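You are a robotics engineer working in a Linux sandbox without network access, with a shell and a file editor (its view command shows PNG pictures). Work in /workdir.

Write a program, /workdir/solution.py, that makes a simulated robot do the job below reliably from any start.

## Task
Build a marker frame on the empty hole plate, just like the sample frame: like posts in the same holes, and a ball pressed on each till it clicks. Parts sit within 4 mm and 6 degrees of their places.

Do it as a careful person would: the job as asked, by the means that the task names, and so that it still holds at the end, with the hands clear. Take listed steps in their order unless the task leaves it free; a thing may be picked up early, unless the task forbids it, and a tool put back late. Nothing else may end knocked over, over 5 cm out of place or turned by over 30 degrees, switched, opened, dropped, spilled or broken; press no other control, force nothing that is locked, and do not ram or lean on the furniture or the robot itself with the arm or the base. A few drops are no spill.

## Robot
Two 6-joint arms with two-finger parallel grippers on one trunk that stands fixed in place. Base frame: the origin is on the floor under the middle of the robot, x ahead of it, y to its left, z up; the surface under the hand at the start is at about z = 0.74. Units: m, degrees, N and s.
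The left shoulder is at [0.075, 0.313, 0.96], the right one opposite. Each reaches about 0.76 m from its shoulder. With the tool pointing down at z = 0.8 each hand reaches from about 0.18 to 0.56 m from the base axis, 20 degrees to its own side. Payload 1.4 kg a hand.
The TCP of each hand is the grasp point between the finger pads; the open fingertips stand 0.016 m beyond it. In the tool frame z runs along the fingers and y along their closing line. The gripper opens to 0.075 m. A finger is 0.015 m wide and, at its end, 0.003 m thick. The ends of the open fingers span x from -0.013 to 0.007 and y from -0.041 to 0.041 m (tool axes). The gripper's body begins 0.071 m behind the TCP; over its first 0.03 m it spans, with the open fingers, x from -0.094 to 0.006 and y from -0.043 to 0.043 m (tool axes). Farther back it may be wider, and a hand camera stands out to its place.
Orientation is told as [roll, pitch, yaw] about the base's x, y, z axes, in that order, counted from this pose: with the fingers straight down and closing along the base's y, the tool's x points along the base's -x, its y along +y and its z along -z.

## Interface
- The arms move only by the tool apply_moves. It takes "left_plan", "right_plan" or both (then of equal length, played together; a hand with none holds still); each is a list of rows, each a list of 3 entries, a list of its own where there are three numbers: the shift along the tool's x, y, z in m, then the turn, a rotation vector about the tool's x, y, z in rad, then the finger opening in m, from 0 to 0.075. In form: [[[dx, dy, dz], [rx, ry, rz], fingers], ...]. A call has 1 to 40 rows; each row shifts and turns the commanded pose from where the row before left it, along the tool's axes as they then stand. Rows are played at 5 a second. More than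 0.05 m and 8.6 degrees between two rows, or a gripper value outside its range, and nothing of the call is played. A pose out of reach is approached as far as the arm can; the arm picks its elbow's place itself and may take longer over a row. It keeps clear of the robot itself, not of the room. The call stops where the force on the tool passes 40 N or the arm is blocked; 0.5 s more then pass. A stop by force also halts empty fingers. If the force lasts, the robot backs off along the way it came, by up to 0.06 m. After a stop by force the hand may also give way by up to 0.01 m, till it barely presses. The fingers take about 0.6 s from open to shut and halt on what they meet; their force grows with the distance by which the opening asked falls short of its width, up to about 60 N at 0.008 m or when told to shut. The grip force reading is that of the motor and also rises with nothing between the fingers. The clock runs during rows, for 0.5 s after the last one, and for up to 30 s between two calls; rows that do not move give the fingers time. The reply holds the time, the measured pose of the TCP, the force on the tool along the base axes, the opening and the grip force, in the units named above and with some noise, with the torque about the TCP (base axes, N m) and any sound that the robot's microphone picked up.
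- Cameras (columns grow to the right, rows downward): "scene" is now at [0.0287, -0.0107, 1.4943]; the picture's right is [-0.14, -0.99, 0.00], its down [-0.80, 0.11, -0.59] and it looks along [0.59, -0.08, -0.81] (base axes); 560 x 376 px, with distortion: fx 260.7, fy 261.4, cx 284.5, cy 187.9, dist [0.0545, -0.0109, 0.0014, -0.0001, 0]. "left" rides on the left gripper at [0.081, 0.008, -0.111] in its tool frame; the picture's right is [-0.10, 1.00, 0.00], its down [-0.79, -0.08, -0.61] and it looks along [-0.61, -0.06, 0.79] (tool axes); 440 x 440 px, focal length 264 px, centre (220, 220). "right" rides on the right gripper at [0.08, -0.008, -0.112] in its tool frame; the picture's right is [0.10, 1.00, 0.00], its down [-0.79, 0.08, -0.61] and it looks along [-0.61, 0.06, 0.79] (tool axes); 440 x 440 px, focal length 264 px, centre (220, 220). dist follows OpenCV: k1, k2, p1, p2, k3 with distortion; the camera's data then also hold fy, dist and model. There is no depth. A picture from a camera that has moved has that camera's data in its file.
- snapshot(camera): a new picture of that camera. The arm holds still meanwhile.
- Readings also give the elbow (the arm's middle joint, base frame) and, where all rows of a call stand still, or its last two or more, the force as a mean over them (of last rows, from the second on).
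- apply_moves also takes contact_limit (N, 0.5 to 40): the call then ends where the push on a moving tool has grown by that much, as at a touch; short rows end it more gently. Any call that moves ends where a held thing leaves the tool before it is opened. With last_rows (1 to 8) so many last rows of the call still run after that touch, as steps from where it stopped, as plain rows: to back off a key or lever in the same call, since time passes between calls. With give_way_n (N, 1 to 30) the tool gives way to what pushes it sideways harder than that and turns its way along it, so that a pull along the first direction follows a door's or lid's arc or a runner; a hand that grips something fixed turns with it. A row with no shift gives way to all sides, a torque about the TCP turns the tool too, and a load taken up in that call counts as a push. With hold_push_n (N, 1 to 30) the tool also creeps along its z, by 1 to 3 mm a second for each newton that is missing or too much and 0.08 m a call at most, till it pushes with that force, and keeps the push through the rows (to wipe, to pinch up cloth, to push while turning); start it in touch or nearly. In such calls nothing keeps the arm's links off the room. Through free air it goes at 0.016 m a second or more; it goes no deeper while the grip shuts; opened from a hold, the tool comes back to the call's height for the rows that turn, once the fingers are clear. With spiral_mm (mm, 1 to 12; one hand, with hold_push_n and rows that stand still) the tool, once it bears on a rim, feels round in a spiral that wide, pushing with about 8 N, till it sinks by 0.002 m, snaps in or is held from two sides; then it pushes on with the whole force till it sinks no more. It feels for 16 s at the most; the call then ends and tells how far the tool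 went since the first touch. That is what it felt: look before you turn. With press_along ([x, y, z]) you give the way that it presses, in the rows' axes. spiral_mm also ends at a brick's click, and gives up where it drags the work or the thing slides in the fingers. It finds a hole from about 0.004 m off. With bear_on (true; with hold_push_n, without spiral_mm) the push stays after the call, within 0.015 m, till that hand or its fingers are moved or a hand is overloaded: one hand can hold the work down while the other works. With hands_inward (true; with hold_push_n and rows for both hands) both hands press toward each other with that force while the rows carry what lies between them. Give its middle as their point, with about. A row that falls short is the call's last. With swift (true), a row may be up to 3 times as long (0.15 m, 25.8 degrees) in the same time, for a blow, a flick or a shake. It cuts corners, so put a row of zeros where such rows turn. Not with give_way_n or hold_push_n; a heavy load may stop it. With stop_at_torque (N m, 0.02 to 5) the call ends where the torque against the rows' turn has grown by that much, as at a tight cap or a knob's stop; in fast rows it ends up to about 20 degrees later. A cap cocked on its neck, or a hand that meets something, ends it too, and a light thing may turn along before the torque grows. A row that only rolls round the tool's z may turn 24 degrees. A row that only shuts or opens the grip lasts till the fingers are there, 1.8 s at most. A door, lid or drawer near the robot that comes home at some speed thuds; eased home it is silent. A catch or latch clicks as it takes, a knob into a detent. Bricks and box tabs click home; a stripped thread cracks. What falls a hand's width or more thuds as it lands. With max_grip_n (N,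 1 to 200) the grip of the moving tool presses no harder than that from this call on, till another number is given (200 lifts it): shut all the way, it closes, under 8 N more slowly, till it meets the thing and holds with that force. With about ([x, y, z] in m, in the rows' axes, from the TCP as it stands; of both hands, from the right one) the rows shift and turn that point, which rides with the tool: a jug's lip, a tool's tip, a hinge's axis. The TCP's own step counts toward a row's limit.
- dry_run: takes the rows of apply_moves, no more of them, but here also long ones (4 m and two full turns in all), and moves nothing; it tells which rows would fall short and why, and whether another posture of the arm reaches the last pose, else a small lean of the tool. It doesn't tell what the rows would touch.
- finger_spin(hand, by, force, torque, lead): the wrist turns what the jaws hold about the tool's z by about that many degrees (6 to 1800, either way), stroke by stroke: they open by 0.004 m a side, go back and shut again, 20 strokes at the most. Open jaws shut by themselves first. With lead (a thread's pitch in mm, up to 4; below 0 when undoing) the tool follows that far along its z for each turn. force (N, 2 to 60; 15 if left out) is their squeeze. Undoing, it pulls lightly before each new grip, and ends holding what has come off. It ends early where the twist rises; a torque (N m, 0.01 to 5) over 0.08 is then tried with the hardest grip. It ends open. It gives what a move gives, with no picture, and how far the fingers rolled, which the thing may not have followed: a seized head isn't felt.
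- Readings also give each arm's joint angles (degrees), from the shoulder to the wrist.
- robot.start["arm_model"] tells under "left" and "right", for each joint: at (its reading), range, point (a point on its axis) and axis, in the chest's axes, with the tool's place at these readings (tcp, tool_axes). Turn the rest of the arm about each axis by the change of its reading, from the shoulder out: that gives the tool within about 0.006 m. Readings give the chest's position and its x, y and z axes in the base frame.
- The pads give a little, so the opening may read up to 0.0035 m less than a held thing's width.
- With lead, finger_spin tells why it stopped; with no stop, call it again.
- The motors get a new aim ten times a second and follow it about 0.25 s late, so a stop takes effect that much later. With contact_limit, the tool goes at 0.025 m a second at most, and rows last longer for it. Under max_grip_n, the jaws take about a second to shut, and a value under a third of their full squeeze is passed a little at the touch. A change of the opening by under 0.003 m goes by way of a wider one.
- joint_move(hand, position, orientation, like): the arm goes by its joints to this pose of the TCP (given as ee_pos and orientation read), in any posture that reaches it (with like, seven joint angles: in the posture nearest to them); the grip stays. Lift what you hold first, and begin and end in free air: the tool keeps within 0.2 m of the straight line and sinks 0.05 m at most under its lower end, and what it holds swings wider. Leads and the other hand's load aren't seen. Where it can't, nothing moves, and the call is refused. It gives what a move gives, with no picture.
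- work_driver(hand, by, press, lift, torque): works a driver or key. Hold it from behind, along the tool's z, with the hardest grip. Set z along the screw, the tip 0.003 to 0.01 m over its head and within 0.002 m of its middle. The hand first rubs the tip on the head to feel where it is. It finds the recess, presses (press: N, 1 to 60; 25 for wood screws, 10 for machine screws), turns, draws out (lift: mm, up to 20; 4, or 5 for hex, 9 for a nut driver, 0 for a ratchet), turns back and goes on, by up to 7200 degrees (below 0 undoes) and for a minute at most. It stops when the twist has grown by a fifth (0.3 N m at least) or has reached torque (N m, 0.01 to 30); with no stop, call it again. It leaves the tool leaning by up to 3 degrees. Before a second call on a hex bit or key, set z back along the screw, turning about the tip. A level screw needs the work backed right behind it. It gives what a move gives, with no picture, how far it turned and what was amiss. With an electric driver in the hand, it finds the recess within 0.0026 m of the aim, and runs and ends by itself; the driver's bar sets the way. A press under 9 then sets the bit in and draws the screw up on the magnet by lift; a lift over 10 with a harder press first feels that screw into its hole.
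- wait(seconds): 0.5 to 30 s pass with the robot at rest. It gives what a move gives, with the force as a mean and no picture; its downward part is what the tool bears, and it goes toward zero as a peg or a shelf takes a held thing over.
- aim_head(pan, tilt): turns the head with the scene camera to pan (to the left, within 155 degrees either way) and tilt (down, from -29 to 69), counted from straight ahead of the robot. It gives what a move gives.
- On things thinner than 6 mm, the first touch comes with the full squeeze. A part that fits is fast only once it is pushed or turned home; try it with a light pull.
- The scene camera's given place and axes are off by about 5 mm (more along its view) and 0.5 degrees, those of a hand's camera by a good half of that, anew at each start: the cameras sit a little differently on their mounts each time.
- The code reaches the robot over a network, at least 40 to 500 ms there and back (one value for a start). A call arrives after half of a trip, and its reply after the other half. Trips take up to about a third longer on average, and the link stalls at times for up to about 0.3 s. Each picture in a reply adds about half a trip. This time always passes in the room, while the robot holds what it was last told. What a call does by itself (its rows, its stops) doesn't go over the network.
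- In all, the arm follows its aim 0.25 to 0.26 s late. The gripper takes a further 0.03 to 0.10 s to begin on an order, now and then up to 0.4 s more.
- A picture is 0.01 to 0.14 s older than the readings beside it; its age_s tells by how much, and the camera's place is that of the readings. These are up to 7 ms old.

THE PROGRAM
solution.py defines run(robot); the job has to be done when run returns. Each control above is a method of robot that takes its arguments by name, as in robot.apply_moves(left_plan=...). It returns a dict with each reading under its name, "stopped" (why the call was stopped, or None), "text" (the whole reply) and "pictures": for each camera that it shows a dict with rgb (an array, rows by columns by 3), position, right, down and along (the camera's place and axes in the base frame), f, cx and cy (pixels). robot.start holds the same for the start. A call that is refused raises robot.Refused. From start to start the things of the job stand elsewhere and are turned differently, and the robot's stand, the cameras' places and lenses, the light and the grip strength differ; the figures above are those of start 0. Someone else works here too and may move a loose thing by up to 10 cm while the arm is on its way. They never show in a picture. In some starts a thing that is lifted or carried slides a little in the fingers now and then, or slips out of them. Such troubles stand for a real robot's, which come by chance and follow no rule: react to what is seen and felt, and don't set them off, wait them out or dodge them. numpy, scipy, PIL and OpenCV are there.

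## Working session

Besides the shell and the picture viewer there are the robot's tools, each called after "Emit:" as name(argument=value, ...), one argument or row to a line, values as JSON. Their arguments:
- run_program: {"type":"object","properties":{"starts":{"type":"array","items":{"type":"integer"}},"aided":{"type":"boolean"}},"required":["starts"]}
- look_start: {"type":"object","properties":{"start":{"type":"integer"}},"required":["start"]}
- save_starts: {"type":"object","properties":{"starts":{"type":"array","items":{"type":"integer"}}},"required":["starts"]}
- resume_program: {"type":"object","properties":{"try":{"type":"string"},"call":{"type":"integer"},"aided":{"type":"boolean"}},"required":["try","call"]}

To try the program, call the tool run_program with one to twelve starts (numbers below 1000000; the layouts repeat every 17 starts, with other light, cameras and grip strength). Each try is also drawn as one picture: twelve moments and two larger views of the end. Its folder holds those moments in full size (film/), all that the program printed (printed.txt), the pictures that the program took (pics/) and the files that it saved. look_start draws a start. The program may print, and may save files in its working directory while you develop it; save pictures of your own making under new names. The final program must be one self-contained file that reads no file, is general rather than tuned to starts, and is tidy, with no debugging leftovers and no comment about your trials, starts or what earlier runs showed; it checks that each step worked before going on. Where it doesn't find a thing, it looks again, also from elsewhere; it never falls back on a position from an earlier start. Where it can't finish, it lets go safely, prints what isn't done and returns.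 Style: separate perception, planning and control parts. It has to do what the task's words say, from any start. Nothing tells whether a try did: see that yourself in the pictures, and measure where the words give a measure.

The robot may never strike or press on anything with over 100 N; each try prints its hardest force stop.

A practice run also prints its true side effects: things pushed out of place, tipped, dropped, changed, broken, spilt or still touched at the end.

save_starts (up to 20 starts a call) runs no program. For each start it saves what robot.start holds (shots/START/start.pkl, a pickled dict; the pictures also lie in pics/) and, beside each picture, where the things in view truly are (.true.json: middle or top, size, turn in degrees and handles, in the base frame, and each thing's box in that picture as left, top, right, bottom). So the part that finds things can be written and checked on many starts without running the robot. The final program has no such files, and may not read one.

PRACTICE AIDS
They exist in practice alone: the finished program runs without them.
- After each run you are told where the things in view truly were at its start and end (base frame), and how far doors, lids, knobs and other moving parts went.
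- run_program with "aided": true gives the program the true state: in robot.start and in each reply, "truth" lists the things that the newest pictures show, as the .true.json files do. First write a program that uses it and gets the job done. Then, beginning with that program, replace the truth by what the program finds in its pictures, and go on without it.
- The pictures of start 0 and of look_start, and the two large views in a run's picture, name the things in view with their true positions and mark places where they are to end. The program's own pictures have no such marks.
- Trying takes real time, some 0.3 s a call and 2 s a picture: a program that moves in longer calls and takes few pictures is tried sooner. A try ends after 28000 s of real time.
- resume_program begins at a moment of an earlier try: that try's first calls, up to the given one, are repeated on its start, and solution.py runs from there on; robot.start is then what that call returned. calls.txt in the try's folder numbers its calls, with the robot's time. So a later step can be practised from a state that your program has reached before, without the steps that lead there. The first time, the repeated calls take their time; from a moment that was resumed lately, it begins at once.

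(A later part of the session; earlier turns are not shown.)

```bash
cd /workdir; cat src/p5_job.py | head -520
```

```text
# =============================================================================
# The job: keeping track of the table
# =============================================================================

HEAD_AIMS = ((0, 55), (15, 60), (-15, 60), (0, 45))


def same_place(first, second, shift, swing):
    return (norm(first.pos - second.pos) < shift
            and norm(turn_vector(first.rot @ second.rot.T)) < swing)


def same_part(first, second, shift):
    return first.kind is second.kind and norm((first.middle - second.middle)[:2]) < shift


class Scout:
    """Looks with the head and the hands, and keeps the layout up to date."""

    def __init__(self, robot):
        self.robot = robot
        self.calibration = Calibration()
        self.arms = {side: Arm(robot, name, self.calibration) for name, side in SIDES.items()}
        self.head_shift = np.zeros(3)
        self.layout, self.prepared = None, False
        self.studied = []    # loose parts as a hand's camera has seen them
        self.ghosts = []     # what the head takes for parts, though a hand's camera saw none

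    def update(self, **changes):
        self.layout = replace(self.layout, **changes)

    def park(self, arm):
        arm.travel(park_pose(arm.side), [TABLE, ROBOT_BODY] if self.layout is None else self.layout.blocks())
        arm.anchor()

    def head_view(self):
        picture = self.robot.snapshot(camera="scene")["pictures"]["scene"]
        return View(picture, camera_pose(picture).shifted(self.head_shift), table_colour(picture["rgb"]))

    def read_task(self):
        """Find the empty plate and the sample, and read the sample until two looks agree."""
        earlier = []
        for pan, tilt in HEAD_AIMS:
            self.robot.aim_head(pan=pan, tilt=tilt)
            for _ in range(2):
                view = self.head_view()
                plates = sorted(((plate, read_pattern(view, plate)) for plate in find_plates(view)),
                                key=lambda found: len(found[1]))
                if len(plates) < 2 or not plates[1][1]:
                    continue
                (plate, _), (model, pattern) = plates
                if pattern in earlier:
                    slots = tuple(Slot(kind, hole, post) for hole, post in pattern.items() for kind in (post, BALL))
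                    self.layout = Layout(Block(*find_table(view)), plate, model, slots)
                    self.calibration.place_plate(plate)
                    return
                earlier.append(pattern)
        raise Setback("the plate and the sample frame were not both found")

    def survey(self):
        """Take stock with the head camera.  Returns the plate as it shows there, or None."""
        view = self.head_view()
        found, seen = find_plates(view), [None, None]
        gaps = np.array([[norm(new.pos - old.pos) for new in found] for old in self.layout.plates])
        for old, new in zip(*linear_sum_assignment(gaps)):
            if gaps[old, new] < 0.15:
                seen[old] = found[new]
        plate, model = (new or old for new, old in zip(seen, self.layout.plates))
        holders = find_holders(view)
        holders += [old for old in self.layout.holders if all(norm(old.pos - new.pos) > 0.1 for new in holders)]
        self.update(plate=plate, sample=model, holders=tuple(holders[:2]), clutter=tuple(find_bulky_things(view)))
        self.note_loose(self.studied + [part for part in self.loose_parts(view)
                                        if not any(same_part(part, ghost, 6 * MM) for ghost in self.ghosts)])
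        note(None, "survey", len(found), *self.layout.loose)  # dbg
        self.update(plate=self.calibration.plate)
        return seen[0]

    def follow_plate(self):
        """Survey, and start afresh from there if the plate has been moved.  Returns whether it has."""
        seen = self.survey()
        if seen is None or same_place(seen, self.layout.plate, 7 * MM, 4 * DEG):
            return False
        note(None, "PLATE MOVED", (seen.pos - self.layout.plate.pos) / MM, (seen.yaw - self.layout.plate.yaw) / DEG)  # dbg
        self.calibration.place_plate(seen, 5 * MM)
        self.update(plate=self.calibration.plate)
        return True

    def loose_parts(self, view):
        layout = self.layout
        parts = find_loose_parts(view, layout.support, layout.mounted(), layout.plates, layout.clutter)
        return [part for part in parts if layout.on_table(part)]

    def note_loose(self, parts):
        """Keep these as the loose parts; of two at one place, the first."""
        kept = []
        for part in parts:
            if not any(same_part(part, other, 16 * MM) for other in kept):
                kept.append(part)
        self.update(loose=tuple(kept))

    def replace_part(self, old, new):
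        """Forget a loose part, or learn of one, or both."""
        self.studied = [part for part in (new, *self.studied) if part is not None and part is not old]
        self.note_loose(self.studied + [part for part in self.layout.loose if part is not old])

    def find_camera(self, arm):
        """Find how the hand's camera sits on its mount, from where it sees the fingertips."""
        shifts = []
        for yaw in (0, -20, -35, 15, -50):
            pose = Pose(tool_rotation(0.0, arm.side * yaw * DEG), np.array([0.3, 0.38 * arm.side, 0.9]))
            arm.travel(pose, self.layout.blocks(), FULL_OPENING)
            arm.look()
            arm.table = table_colour(arm.picture["rgb"])
            shift = camera_shift(arm.view())
            note(arm, "shift", None if shift is None else shift / MM)  # dbg
            if shift is not None:
                if any(norm(shift - other) < 1 * MM for other in shifts):
                    shifts = [shift]
                    break
                shifts.append(shift)
        if shifts:
            arm.camera = arm.given_camera.shifted(np.median(shifts, axis=0))

    def spot_plate(self, arm, least_rings, rough=False):
        """Look for the plate with a hand's camera.  A rough look is one of an arm that is hardly calibrated."""
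        view, expected = arm.look(), self.layout.plate
        reach = (20 * MM + 0.15 * norm(view.eye - expected.pos)) if rough else 15 * MM
        sight = None if rough else track_plate(view, expected, least_rings)
        sight = sight or locate_plate(view, expected, max(least_rings, 4), reach)
        note(arm, "plate not seen") if sight is None else note(arm, "plate", sight.rings, (sight.pose.pos - self.calibration.plate.pos) / MM, turn_vector(sight.pose.rot @ self.calibration.plate.rot.T) / DEG)  # dbg
        return sight

    def sight_plate(self, arm, least_rings, learn=True):
        """Look at the plate and learn from it.  Returns it as this arm now sees it, or None."""
        sight = self.spot_plate(arm, least_rings)
        if sight is None:
            return None
        tool = arm.pose
        if learn:
            self.calibration.learn(arm.side, arm.q, tool, sight, movable=True)
            self.update(plate=self.calibration.plate)
        return arm.pose @ tool.inverse() @ sight.pose

    def tour(self, arm, count):
        """Take the arm through postures from which it sees the plate, stopping at each."""
        for q in viewing_postures(arm.model, self.layout.plate, self.layout.blocks(), count):
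            arm.travel(arm.model.pose(q), self.layout.blocks())
            yield
        self.park(arm)

    def calibrate(self, arm):
        """Learn the arm's errors from the plate; returns whether enough sights agreed.

        While they are few, one that disagrees casts doubt on them all.
        """
        calibration, sights = self.calibration, 0
        before = calibration.state.copy(), calibration.covariance.copy()
        for _ in self.tour(arm, 6):
            sight = self.spot_plate(arm, 6, rough=sights < 3)
            if sight is None:
                continue
            if calibration.learn(arm.side, arm.q, arm.pose, sight, movable=False):
                sights += 1
            elif sights < 3:
                note(arm, "DISAGREES")  # dbg
                calibration.believe(*before)
                sights = 0
            self.update(plate=calibration.plate)
        return sights >= 4

    def calibrate_all(self):
        """Calibrate the arms and the head from scratch, on a plate that stays in its place meanwhile."""
        self.head_shift, self.studied, self.ghosts = np.zeros(3), [], []
        after = self.survey() or self.layout.plate
        for _ in range(3):
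            before, ready = after, []
            self.calibration.reset()
            self.calibration.place_plate(before)
            self.update(plate=before)
            for arm in [*self.arms.values()] * 2:
                if arm not in ready and same_place(before, after, 5 * MM, 3 * DEG):
                    ready += [arm] * self.calibrate(arm)
                    after = self.survey() or before
            if (ready and same_place(before, after, 5 * MM, 3 * DEG)
                    and same_place(self.layout.plate, after, 30 * MM, 4 * DEG)):
                self.head_shift = self.layout.plate.pos - after.pos
                note(None, "head shift", self.head_shift / MM)  # dbg
                return
        raise Setback("the hands have had no steady sight of the plate")

    def prepare(self):
        """Read the task, unless it is begun already, and calibrate."""
        for arm in self.arms.values():
            self.park(arm)
        if self.layout is None or not self.layout.filled:
            self.read_task()
            self.survey()
        for arm in self.arms.values():
            self.find_camera(arm)
            self.park(arm)
        self.calibrate_all()
        self.prepared = True

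    def search(self):
        """Look for loose parts all over the table with the hands' cameras."""
        note(None, "SEARCH")  # dbg
        found = []
        for arm in self.arms.values():
            for pose in search_poses(arm.side):
                if in_range(arm.model.joints(pose)):
                    arm.travel(pose, self.layout.blocks(), FULL_OPENING)
                    found += self.loose_parts(arm.look())
            self.park(arm)
        found.sort(key=lambda part: not part.upright)
        self.note_loose(found + self.studied)
        self.studied, self.ghosts = list(self.layout.loose), []
        self.follow_plate()

    def inspect(self):
        """Look at the frame from several sides, and note which parts are in their places.

        A ball that is there but has not clicked counts as a loose one.
        """
        covers_seen = []
        for arm in self.arms.values():
            for _ in self.tour(arm, 2):
                plate = self.sight_plate(arm, 3)
                if plate is not None:
                    covers_seen.append([colour_cover(arm.view(), slot.on(plate)) for slot in self.layout.slots])
        for slot, shares in zip(self.layout.slots, np.transpose(covers_seen)):
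            shares, part = shares[~np.isnan(shares)], slot.on(self.layout.plate)
            note(None, "inspect", str(slot), shares)  # dbg
            if len(shares) and shares.max() < 0.3:
                self.update(filled=self.layout.filled - {slot})
            elif len(shares) and np.percentile(shares, 25) > 0.55 and slot not in self.layout.filled:
                if slot.kind is BALL:
                    self.replace_part(None, replace(part, origin=part.at(4 * MM)))
                else:
                    self.fill(slot)

    def fill(self, slot):
        self.update(filled=self.layout.filled | {slot})
        for part in self.layout.loose:
            if same_part(part, slot.on(self.layout.plate), 10 * MM):
                self.replace_part(part, None)


# =============================================================================
# The job: handling one part
# =============================================================================

PAD = np.array([0, 0, 8]) * MM
# A camera judges distance least well, so a part that does not enter is aimed nearer or farther.
AIMS_BEYOND = np.array([0, 0, -1.8, 1.6, -3.2, 3.0]) * MM


class Fitter:
    """Takes parts, and mounts them or puts them down, with one arm."""

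    def __init__(self, arm, scout):
        self.arm, self.scout = arm, scout

    @property
    def layout(self):
        return self.scout.layout

    def study(self, move):
        """Look at the part from above the planned grip; returns the view and the part as it shows."""
        arm, layout = self.arm, self.layout
        arm.travel(move.stance.tool.shifted(LOOK_LIFT * UP), layout.blocks(), pick_opening(move.stance.grip) + 6 * MM)
        view = arm.look()
        found = study_part(view, move.part, layout.support, layout.mounted(), layout.plates)
        if found is None or norm(found.middle - move.part.middle) > 12 * MM:
            self.scout.ghosts.append(move.part)
        if found is None or not layout.on_table(found):
            self.scout.replace_part(move.part, None)
            raise Setback(f"the {move.part.kind.name} is not where it was")
        self.scout.replace_part(move.part, found)
        return view, found

    def pick(self, move):
        """Take the part.  Returns False if it turns out to lie otherwise than was planned for."""
        arm, grip, kind = self.arm, move.stance.grip, move.part.kind
        far_view, found = self.study(move)
        if angle_between(found.axis, move.part.axis) > 20 * DEG or norm(found.middle - move.part.middle) > 12 * MM:
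            return False

        goal = shifted_to(move.stance, found)
        arm.go_straight(goal.shifted(1 * MM * UP), pick_opening(grip))
        heights = (-2.5 * MM, 3 * MM) if found.upright else (-1 * MM, 2 * MM)
        self.scout.replace_part(found, None)
        for _ in range(4):
            view = arm.look()
            part, agreement = measure_resting(view, found)
            note(arm, "at", agreement, part, (pinpoint(far_view.eye, found.origin, view.eye, part.origin) - part.origin) / MM)  # dbg
            if agreement < 0.35:
                raise Setback(f"the {kind.name} has moved")
            part = replace(part, origin=pinpoint(far_view.eye, found.origin, view.eye, part.origin))
            place = goal.place(PAD) + part.middle - found.middle
            if arm.steer(PAD, place, heights, np.array([0, 0, 0, 2, 1.1, 0]) * MM):
                break
        if kind is BALL:
            ball = settle_ball(view, part, found.votes, self.layout.support, self.layout.plates)
            if ball.upright != found.upright:
                self.scout.replace_part(None, ball)
                arm.rise(45 * MM)
                return False
            part = replace(part, axis=ball.axis)
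        self.grasp(part)
        arm.errand = move.slot
        arm.rise(22 * MM, 6 * MM)
        return True

    def grasp(self, part):
        """Shut the fingers.  That squares a post, and brings a part to the middle between them."""
        arm, kind = self.arm, part.kind
        held = part.moved(arm.pose.inverse())
        note(arm, "gripping", held.origin / MM, held.axis)  # dbg
        held = Part(kind, held.origin * [1, 0, 1], unit(held.axis * [1, not part.upright and kind is BALL, 1]))
        arm.rest(0.0)
        note(arm, "gripped")  # dbg
        if not arm.holds(held):
            raise Setback(f"the fingers missed the {kind.name}")
        spare = arm.width + PAD_GIVE - 2 * kind.radius
        if spare > 2.5 * MM:
            held = replace(held, origin=held.origin + [0, np.sign(held.axis[Y]) * spare / 2, 0])
        arm.held = held

    def measure_held(self, tip_height=None):
        """Refit the held part in the last picture, keeping its tip's depth unless its height is given.

        Returns whether the part showed.
        """
        arm = self.arm
        view, guess = arm.view(), arm.held.moved(arm.pose)
        if not arm.holds(arm.held):
            raise Setback(f"the {guess.kind.name} has slipped out")
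        part = refit_held(view, guess)
        if part is None:
            return False
        ray = unit(part.tip - view.eye)
        if tip_height is None:
            tip = view.eye + ray * dot(guess.tip - view.eye, ray)
        else:
            tip = view.at_height(part.tip, tip_height)
        held = replace(guess, origin=guess.origin + tip - guess.tip).moved(arm.pose.inverse())
        note(arm, "held", (held.origin - arm.held.origin) / MM, "size cue z", (part.tip - tip)[Z] / MM, "view", angle_between(ray, -UP) / DEG)  # dbg
        arm.held = held
        return True

    def sight_slot(self, slot, lowered=False):
        """Look at the slot and the held part; returns the part as it would sit there."""
        plate = self.scout.sight_plate(self.arm, 2, learn=not lowered)
        if not self.measure_held() and not lowered:
            raise Setback(f"the {slot.kind.name} has slipped")
        if slot.kind is BALL:
            post = find_post(self.arm.view(), slot.base.on(plate or self.layout.plate), (0.3 if plate else 2) * MM)
            if post is not None:
                return Part(BALL, post.at(slot.post.body + BALL.below))
            if plate is not None and not lowered:
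                self.scout.update(filled=self.layout.filled - {slot.base})
                raise Setback(f"the {slot.base} does not show")
        if plate is None and not lowered:
            raise Setback("the plate is not where it was")
        return slot.on(plate or self.layout.plate)

    def offset(self, slot):
        """Look where the lowered part is, counted from its home."""
        home = self.sight_slot(slot, lowered=True).tip
        note(self.arm, "gap", (self.arm.pose.place(self.arm.held.tip) - home) / MM)  # dbg
        return self.arm.pose.place(self.arm.held.tip) - home

    def learn_length(self, slot, offset):
        """The part has landed on the rim, and that shows how far it truly sticks out of the fingers."""
        miss = slot.kind.stroke - offset[Z]
        note_truth(self.arm, slot)  # dbg
        if abs(miss) < 8 * MM:
            self.measure_held(self.arm.pose.place(self.arm.held.tip)[Z] + miss)

    def line_up(self, slot, beyond):
        """Bring the held part's tip over the hole or stud, or so far beyond; returns where it has to enter."""
        arm, stroke = self.arm, slot.kind.stroke
        target = self.sight_slot(slot)
        arm.go_straight(nearest_pose(arm.held, target, arm.pose).shifted((stroke + 8 * MM) * UP), step=6 * MM)
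        for _ in range(8):
            mouth = self.sight_slot(slot).tip + stroke * UP
            mouth = mouth + beyond * unit((mouth - arm.pose.place(arm.camera.pos)) * [1, 1, 0])
            if arm.steer(arm.held.tip, mouth, (3 * MM, 13 * MM), 0.8 * MM):
                break
        note_truth(arm, slot)  # dbg
        return mouth

    def enter(self, slot, beyond):
        """Line the held part up and lower it; returns whether it has gone in."""
        arm, kind = self.arm, slot.kind
        entered = kind.stroke - (1.7 * MM if kind is BALL else 3.5 * MM)
        mouth = self.line_up(slot, beyond)
        tip = arm.held.tip
        arm.dip(tip, arm.course(tip, mouth)[1][SHOULDER_JOINT] + 13 * MM, to_touch=True)
        note(arm, "dipped", (arm.pose.place(tip) - mouth) / MM)  # dbg
        offset = self.offset(slot)
        if offset[Z] >= entered:
            arm.push(tip, -5 * UP)
            note(arm, "pushed", 5, (arm.pose.place(tip) - mouth) / MM)  # dbg
            offset = self.offset(slot)
        if arm.clicked:
            return True
        if offset[Z] >= entered:
            self.learn_length(slot, offset)
            return False
        if norm(offset[:2]) > 5 * MM or (kind is BALL and offset[Z] < -1.5 * MM):
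            raise Setback(f"the {slot} has gone past its place")
        return True

    def click_home(self, slot):
        """Push a ball that is on its stud, harder and harder, till it clicks."""
        arm = self.arm
        start = arm.pose.place(arm.held.tip)
        for force in (9, 14, 18, 22, 26):
            if arm.clicked or norm(arm.pose.place(arm.held.tip) - start) > (8 + 0.5 * force) * MM:
                break
            arm.push(arm.held.tip, -force * UP)
            note(arm, "pushed", force, (arm.pose.place(arm.held.tip) - start) / MM)  # dbg
        return arm.clicked

    def press_home(self, slot):
        """Push an entered post down to its shoulder."""
        arm, home = self.arm, slot.on(self.layout.plate).tip
        arm.go_straight(arm.pose.shifted((home - arm.pose.place(arm.held.tip)) * UP), step=4 * MM, learn=False)
        for force in (4, 9):
            arm.push(arm.held.tip, -force * UP)
            note(arm, "pushed", force, (arm.pose.place(arm.held.tip) - home) / MM)  # dbg
            arm.rest()
            offset = self.offset(slot)
            if offset[Z] < 2.5 * MM:
                return True
        self.learn_length(slot, offset)
        return False

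    def mount(self, move):
        """Put the held part in its slot, and keep hold of it."""
        arm, slot = self.arm, move.slot
        arm.clicked = False
        stance = mount_stance(arm.model, move.stance.grip, slot, self.layout)
        if stance.cost >= IMPOSSIBLE:
            raise Setback(f"the {slot} is out of reach with this grip")
        goal = nearest_pose(arm.held, slot.on(self.layout.plate), stance.tool)
        arm.travel(goal.shifted((slot.kind.stroke + 24 * MM) * UP), self.layout.blocks())
        finish = self.click_home if slot.kind is BALL else self.press_home
        for beyond in AIMS_BEYOND:
            entered = self.enter(slot, beyond)
            if entered and finish(slot):
                note_truth(arm, slot)  # dbg
                arm.rest()
                return
            arm.rest()
            arm.rise(slot.kind.stroke + 8 * MM if entered else 12 * MM, 6 * MM)
        raise Setback(f"the {slot} does not go on")

    def finish(self, pull):
        """Let go of the mounted part, after shifting the plate by it if a pull is given."""
        arm, scout = self.arm, self.scout
        tip, arm.held = arm.held.tip, None
        if pull is not None:
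            arm.drag(pull)
            scout.calibration.place_plate(self.layout.plate.shifted(pull), 5 * MM, 5 * DEG)
            scout.update(plate=scout.calibration.plate)
            arm.push(tip, -4 * UP)
        self.let_go()

    def set_down(self):
        """Put the held part on a free spot of the table, from which it can go to a slot."""
        arm = self.arm
        stance = choose_spot(self.scout.calibration.models, arm.side, arm.held, self.layout, arm.errand)
        if stance is None:
            raise Setback(f"there is no spot for the {arm.held.kind.name}")
        part = arm.held.moved(stance.tool)
        note(arm, "SET DOWN", part, stance.cost)  # dbg
        arm.travel(stance.tool.shifted(20 * MM * UP), self.layout.blocks())
        arm.look()
        self.measure_held()
        for depth in np.arange(4, 20, 5) * MM:
            goal = nearest_pose(arm.held, part, arm.pose).shifted(-depth * UP)
            arm.go_straight(goal, step=3 * MM, learn=False)
            note(arm, "down", (arm.pose.place(arm.held.origin) - part.origin) / MM)  # dbg
            if (arm.pose.pos - goal.pos)[Z] > 2 * MM:
                break
        self.scout.replace_part(None, part)

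    def put_away(self):
        """Set down what is held, if anything is, and let go of it in any case."""
        if self.arm.held is not None:
            try:
                self.set_down()
            finally:
                self.let_go()

    def let_go(self):
        arm = self.arm
        arm.rest()
        arm.rest(arm.opening or min(arm.width + 22 * MM, FULL_OPENING))
        arm.held = None
        arm.rise(45 * MM)

    def back_off(self):
        """Get clear after a setback, keeping the part if the fingers still have it."""
        arm = self.arm
        if arm.held is not None and arm.holds(arm.held):
            arm.rest()
            arm.rise(40 * MM)
        elif norm(arm.pose.pos - park_pose(arm.side).pos) > 30 * MM:
            self.let_go()
        else:
            arm.held = None


# =============================================================================
# The job: the whole frame
# =============================================================================
```

```bash
cd /workdir; sed -n 520,700p src/p5_job.py; cat src/p4_ctrl.py
```

```text
MOST_MOVES = 60
MOST_TROUBLES = 6    # in a row, before the arms are calibrated anew
DOUBTFUL_COST = 65


class Job:
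    def __init__(self, robot):
        self.scout = Scout(robot)
        self.failures = (Setback, robot.Refused, ValueError)    # the last if a fit breaks down
        self.troubles = []
        self.forgiven = 0        # how many of the troubles came before the last part went on
        self.searched = False    # the hands have searched the table since the last part went on
        self.doubtful = False    # a failed step may have changed the frame
        self.plate_home = None   # where the plate stood before it was first pulled

    def next_move(self):
        """Posts go first, then balls.  Where no part is found, the hands' cameras search."""
        for stage in (POSTS, [BALL]):
            while True:
                layout = self.scout.layout
                slots = [slot for slot in layout.missing
                         if slot.kind in stage and (slot.kind is not BALL or slot.base in layout.filled)]
                if not slots:
                    break
                pulled = 0.0 if self.plate_home is None else norm(layout.plate.pos - self.plate_home)
                pull = choose_pull(layout, LONGEST_PULL - pulled) if stage is POSTS else None
                handles = [slot for slot in slots if pull is not None and pulls_straight(layout, slot, pull)]
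                move = choose_move(self.scout.calibration.models, layout, handles or slots, self.troubles)
                if move is not None and (move.cost < DOUBTFUL_COST or self.searched):
                    return move, pull if handles else None
                if self.searched:
                    break
                self.searched = True
                self.scout.search()
        return None, None

    def deliver(self, fitter, move):
        """Mount the held part, a second time if the plate was moved; returns whether it is on."""
        arm = fitter.arm
        for _ in range(2):
            try:
                fitter.mount(move)
                return True
            except self.failures as setback:
                if arm.clicked and move.part.kind is BALL:
                    return True
                print(setback)
                fitter.back_off()
                self.scout.park(arm)
                if arm.held is None or not self.scout.follow_plate():
                    break
        self.troubles.append(Trouble(move.slot.on(fitter.layout.plate).origin, arm.side, move.stance.grip))
        self.doubtful = True
        return False

    def carry_out(self, move, pull):
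        scout = self.scout
        fitter = Fitter(scout.arms[move.side], scout)
        taken = False
        try:
            taken = fitter.pick(move)
        finally:
            if not taken:
                self.troubles.append(Trouble(move.part.origin, move.side, move.stance.grip))
        if taken and move.direct and self.deliver(fitter, move):
            scout.fill(move.slot)
            self.searched, self.forgiven = False, len(self.troubles)
            if pull is not None and self.plate_home is None:
                self.plate_home = scout.layout.plate.pos
            fitter.finish(pull)
        fitter.put_away()
        scout.park(fitter.arm)

    def free_hands(self):
        """Put down whatever is held, and take both hands away from the table."""
        for arm in self.scout.arms.values():
            fitter = Fitter(arm, self.scout)
            for step in (fitter.back_off, fitter.put_away, partial(self.scout.park, arm)):
                try:
                    step()
                except self.failures as setback:
                    print(setback)

    def step(self):
        """Do what is next; returns whether there was anything to do."""
        scout = self.scout
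        if len(self.troubles) >= self.forgiven + MOST_TROUBLES:
            self.troubles, self.forgiven = [], 0
            scout.prepared = self.searched = False
        if not scout.prepared:
            scout.prepare()
        scout.follow_plate()
        move, pull = (None, None) if self.doubtful else self.next_move()
        if move is not None:
            note(None, "MOVE", move.side, move.part, str(move.slot), tilt_of(move.stance.grip) / DEG, move.cost, move.direct, pull)  # dbg
            self.carry_out(move, pull)
            return True
        filled, doubtful, self.doubtful = scout.layout.filled, self.doubtful, False
        scout.inspect()
        return doubtful or scout.layout.filled != filled

    def work(self):
        for _ in range(MOST_MOVES):
            try:
                if not self.step():
                    return
            except self.failures as setback:
                print(setback)
                self.free_hands()


def run(robot):
    job = Job(robot)
    job.work()
    layout = job.scout.layout
    if layout is None:
        print("Not done: the whole frame.")
    elif layout.missing:
        print("Not done: " + ", ".join(map(str, layout.missing)) + ".")
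    else:
        print("The frame is complete.")
# =============================================================================
# Control
# =============================================================================

class Setback(Exception):
    """A step did not work; the job has to look again and go on from there."""


STIFFNESS = np.array([80.0, 80.0, 80.0, 10.0, 10.0, 10.0])
PAD_GIVE = 1.7 * MM


class Arm:
    """One arm with its gripper and camera.  Poses given to it are true ones.

    Its joints are soft and stick.  Long moves therefore lead each joint by its
    friction, and fine ones are made of short pulses; both learn as they go.
    """

    def __init__(self, robot, name, calibration):
        self.robot, self.name, self.side = robot, name, SIDES[name]
        self.calibration = calibration
        self.friction = np.ones(6)
        self.stiction = np.array([[0, 0.15, 0, 0.35, 0.3, 0],          # going back
                                  [0, 0.4, 0, 0.35, 0.3, 0]]) * DEG      # going forth
        self.opening, self.clicked = FULL_OPENING, False
        self.held = self.errand = None    # the part in the fingers (tool frame), and its slot
        self._read(robot.start)
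        self.aim, self.aim_known = forward(self.q, self.side), False
        self.picture = robot.start["pictures"][name]
        self.table = table_colour(self.picture["rgb"])
        self.given_camera = self.camera = forward(self.q, self.side).inverse() @ camera_pose(self.picture)

    @property
    def model(self):
        return self.calibration.models[self.side]

    @property
    def pose(self):
        return self.model.pose(self.q)

    def _read(self, reply):
        rot = Rotation.from_euler("xyz", reply[self.name + "_orientation"], degrees=True).as_matrix()
        pose = Pose(rot @ TOOL_DOWN, np.array(reply[self.name + "_ee_pos"]))
        angles = np.delete(reply[self.name + "_joint angles"], 2) * DEG
        self.q = blend(angles, 0.04 * DEG, pose, 0.04 * DEG, self.side)
        self.width = reply[self.name + "_opening"]
        self.force = np.array(reply[self.name + "_force"])  # dbg
        self.clicked |= "snap" in (reply.get("heard") or "")
        self.reply = reply
        if self.held is not None and self.holds_stud(self.held):
            self.held = hanging(self.held)

    def look(self):
        """Take a picture; again if its camera data show that the arm has crept since it was read."""
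        for _ in range(3):
            self.picture = self.robot.snapshot(camera=self.name)["pictures"][self.name]
            expected = forward(self.q, self.side) @ self.given_camera
            if norm(turn_vector(camera_pose(self.picture).rot @ expected.rot.T)) < 0.27 * DEG:
                break
            note(self, "CREPT")  # dbg
            self._read(self.robot.wait(seconds=0.5))
        return self.view()

    def view(self):
        """The last picture, placed by what is now known of the arm."""
        return View(self.picture, self.pose @ self.camera, self.table, self.pose, self.width)

    def holds_stud(self, part):
        """A post that slides down through the fingers may be caught by its stud."""
        return part.kind is not BALL and abs(self.width + PAD_GIVE - 2 * STUD_RADIUS) < 1.8 * MM

    def holds(self, part):
        """Whether the fingers are as far apart as a part of the tool frame asks."""
        endwise = abs(part.axis[Y]) > 0.6
        spare = self.width + PAD_GIVE - 2 * part.kind.radius
        return -2.5 * MM < spare < (11 if endwise else 2.5) * MM or self.holds_stud(part)

    def anchor(self):
        """Make the commanded pose known again by commanding one outright."""
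        pose = forward(self.lead(self.q), self.side)
        angles = Rotation.from_matrix(pose.rot @ TOOL_DOWN).as_euler("xyz", degrees=True)
        try:
            self._read(self.robot.joint_move(hand=self.name, position=pose.pos.tolist(),
                                             orientation=angles.tolist(),
                                             like=self.reply[self.name + "_joint angles"]))
        except self.robot.Refused as refusal:
            print(f"the {self.name} arm goes on from its last aim: {refusal}")
        else:
            self.aim, self.aim_known = pose, True

    def play(self, aims, opening=None):
        """Command these joint angles, one row each.  Returns whether all were played."""
        if not self.aim_known:
            self.anchor()
        self.opening = self.opening if opening is None else opening
        rows, poses, last = [], [], self.aim
        for aim in np.clip(aims, JOINT_RANGE[0] - 7 * DEG, JOINT_RANGE[1] + 5 * DEG):
            goal = forward(aim, self.side)
            size = max(norm(goal.pos - last.pos) / (49 * MM), norm(turn_vector(last.rot.T @ goal.rot)) / (8.5 * DEG))
            for left in range(int(size) + 1, 0, -1):
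                shift = np.round((goal.pos - last.pos) @ last.rot / left, 4)
                swing = np.round(turn_vector(last.rot.T @ goal.rot) / left, 4)
                last = last @ Pose(turn(swing), shift)
                rows.append([shift.tolist(), swing.tolist(), float(self.opening)])
                poses.append(last)
        for first in range(0, len(rows), 40):
            self._read(self.robot.apply_moves(**{self.name + "_plan": rows[first:first + 40]}))
            self.aim = poses[:first + 40][-1]
            if self.reply["stopped"] or "out of reach" in self.reply["text"]:
                self.aim, self.aim_known = forward(self.q, self.side), False
                note(self, "STOPPED", self.reply["stopped"], self.reply["text"][:200].replace("\n", " "))  # dbg
                return False
        return True

    def lead(self, q, way=0):
        """The aims with which joints at q go back (-1), rest (0) or go forth (1)."""
        back, forth = sliding_lag(q)
        return q + (forth - back) / 2 + way * self.friction * (forth + back) / 2

    def follow(self, path, opening=None, learn=True):
        """Move through these joint angles."""
        steps = np.diff(np.vstack([self.q, path]), axis=0)
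        way = np.clip(steps / (0.08 * DEG), -1, 1)
        aims = self.lead(path, way)
        if not self.play(np.vstack([aims, aims[-1], aims[-1], self.lead(path[-1])]), opening):
            raise Setback(f"the {self.name} arm was stopped: {self.reply['stopped'] or 'out of reach'}")
        if learn and np.any(np.abs(path[-1] - self.q) > np.array([1, 1, 1.5, 2, 2, 2]) * DEG):
            note(self, "OFF", (path[-1] - self.q) / DEG)  # dbg
            self.aim_known = False
        elif learn and len(path) > 3:
            sure = np.abs(way[-3:].mean(0)) > 0.99
            self.friction += 0.2 * sure * np.clip((path[-1] - self.q) / (aims[-1] - path[-1] + 1e-9), -0.4, 0.4)

    def go_straight(self, pose, opening=None, step=12 * MM, learn=True):
        path = self.model.joints(straight(self.pose, pose, step))
        if not in_range(path, 6 * DEG).all():
            raise Setback(f"the {self.name} arm does not reach")
        self.follow(path, opening, learn)

    def rise(self, height, step=12 * MM):
        """Go straight up, as far as the arm reaches."""
        path = self.model.joints(straight(self.pose, self.pose.shifted(height * UP), step))
        path = path[np.logical_and.accumulate(in_range(path, 8 * DEG))]
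        if len(path):
            self.follow(path, learn=False)

    def travel(self, pose, blocks, opening=None):
        points = hand_points(self.opening if self.held is None else 2 * self.held.kind.radius)
        if self.held is not None:
            points = np.vstack([points, part_points(self.held)])
        path = route(self.model, self.pose, pose, blocks, points)
        if path is None:
            raise Setback(f"the {self.name} arm finds no way")
        self.follow(path, opening)

    def nudge(self, change, pulse, shares, learn=True):
        """Shift some joints a little, by a pulse past their friction; each share of it lasts one row."""
        start, way = self.q, np.sign(change)
        going = (way > 0).astype(int), JOINTS
        pushes = [self.lead(start, way) + way * (self.stiction[going] + share * pulse) for share in shares]
        self.play([self.lead(start), *pushes, self.lead(start + change)])
        if learn and np.any((way == 0) & (np.abs(self.q - start) > np.array([1, 1, 1.5, 3, 3, 3]) * 0.3 * DEG)):
            note(self, "CREEP", (self.q - start) / DEG)  # dbg
            self.aim_known = False
        elif learn:
            short = pulse * (1 - (self.q - start) / (change + 1e-9))
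            self.stiction[going] += np.clip(0.5 * short, -0.3 * DEG, 0.3 * DEG)
            self.stiction = np.clip(self.stiction, -0.6 * DEG, 1.2 * DEG)

    def course(self, point, place):
        """What takes a point of the tool to a place, by shoulder and wrist alone.

        Returns the joints' changes and the way that the point goes with each.
        """
        slopes = jacobian(self.q, self.side, point)[:3]
        used = [SHOULDER_JOINT, WRIST_PITCH, WRIST_YAW]
        change = np.zeros(6)
        change[used] = np.linalg.solve(slopes[:, used], place - self.pose.place(point))
        return change, change * norm(slopes.T)

    def dip(self, point, way, to_touch=False):
        """Swing the arm from the shoulder, so that a point of the tool goes this far down; gently if to a touch."""
        lever = norm(jacobian(self.q, self.side, point)[:3, SHOULDER_JOINT])
        change = (JOINTS == SHOULDER_JOINT) * way / lever
        shares = (0.2, 0.4, 0.6, 0.8, 1, 1) if to_touch else (1, 1, 1)
        self.nudge(change, np.abs(change) / 0.9, shares, learn=not to_touch)

    def steer(self, point, place, heights, tolerance):
        """Bring a point of the tool to where a dip, between the two heights long, ends at place.

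        Returns whether it was there already, or as near as it will get.
        """
        futile = 0
        for attempt in range(4):
            change, ways = self.course(point, place)
            height = ways[SHOULDER_JOINT]
            astray = (np.abs(ways) > tolerance) & (JOINTS != SHOULDER_JOINT)
            note(self, "steer", ways[[1, 3, 4]] / MM)  # dbg
            if not heights[0] < height < heights[1] + 8 * MM * astray.any():
                way = height - np.mean(heights)
                self.dip(point, way)
                sunk = height - self.course(point, place)[1][SHOULDER_JOINT]
                futile = futile + 1 if sunk < way / 4 and way > 0 else 0
                if futile == 2 and height > heights[1] + 3 * MM:
                    raise Setback(f"something is in the way of the {self.name} hand")
                if futile == 2:
                    return True
            elif astray.any():
                change = np.clip(change, -2 * DEG, 2 * DEG) * astray
                self.nudge(change, 2.3 * DEG * np.abs(change / DEG) ** 0.75, [1])
            else:
                return attempt == 0
        return False

    def rest(self, opening=None):
        """Stay where the arm is, without pushing."""
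        self.play([self.lead(self.q)] * 2, opening)

    def push(self, point, force):
        """Bear for a moment with this force at a point of the tool."""
        give = jacobian(self.q, self.side, point)[:3].T @ force / STIFFNESS
        aim = self.lead(self.q, np.clip(give / (0.3 * DEG), -1, 1) * (STIFFNESS > 20)) + give
        self.play([self.q + 0.6 * (aim - self.q), aim, aim, aim])

    def drag(self, shift):
        """Pull what the fingers hold along the table, making up for the joints' give."""
        most = np.array([5, 3, 3, 14, 10, 5]) * DEG
        end = self.pose.shifted(shift - 1 * MM * UP)
        aim = self.lead(self.q)
        for goal in [*self.model.joints(straight(self.pose, end, 4 * MM)), self.model.joints(end)]:
            aim = goal + np.clip(aim - self.q, -most, most) - 0.3 * (goal - self.q)
            self.play([aim, aim])
            note(self, "drag", (self.pose.pos - end.pos) / MM, (aim - self.q) / DEG, self.force)  # dbg
        self.rest()
```

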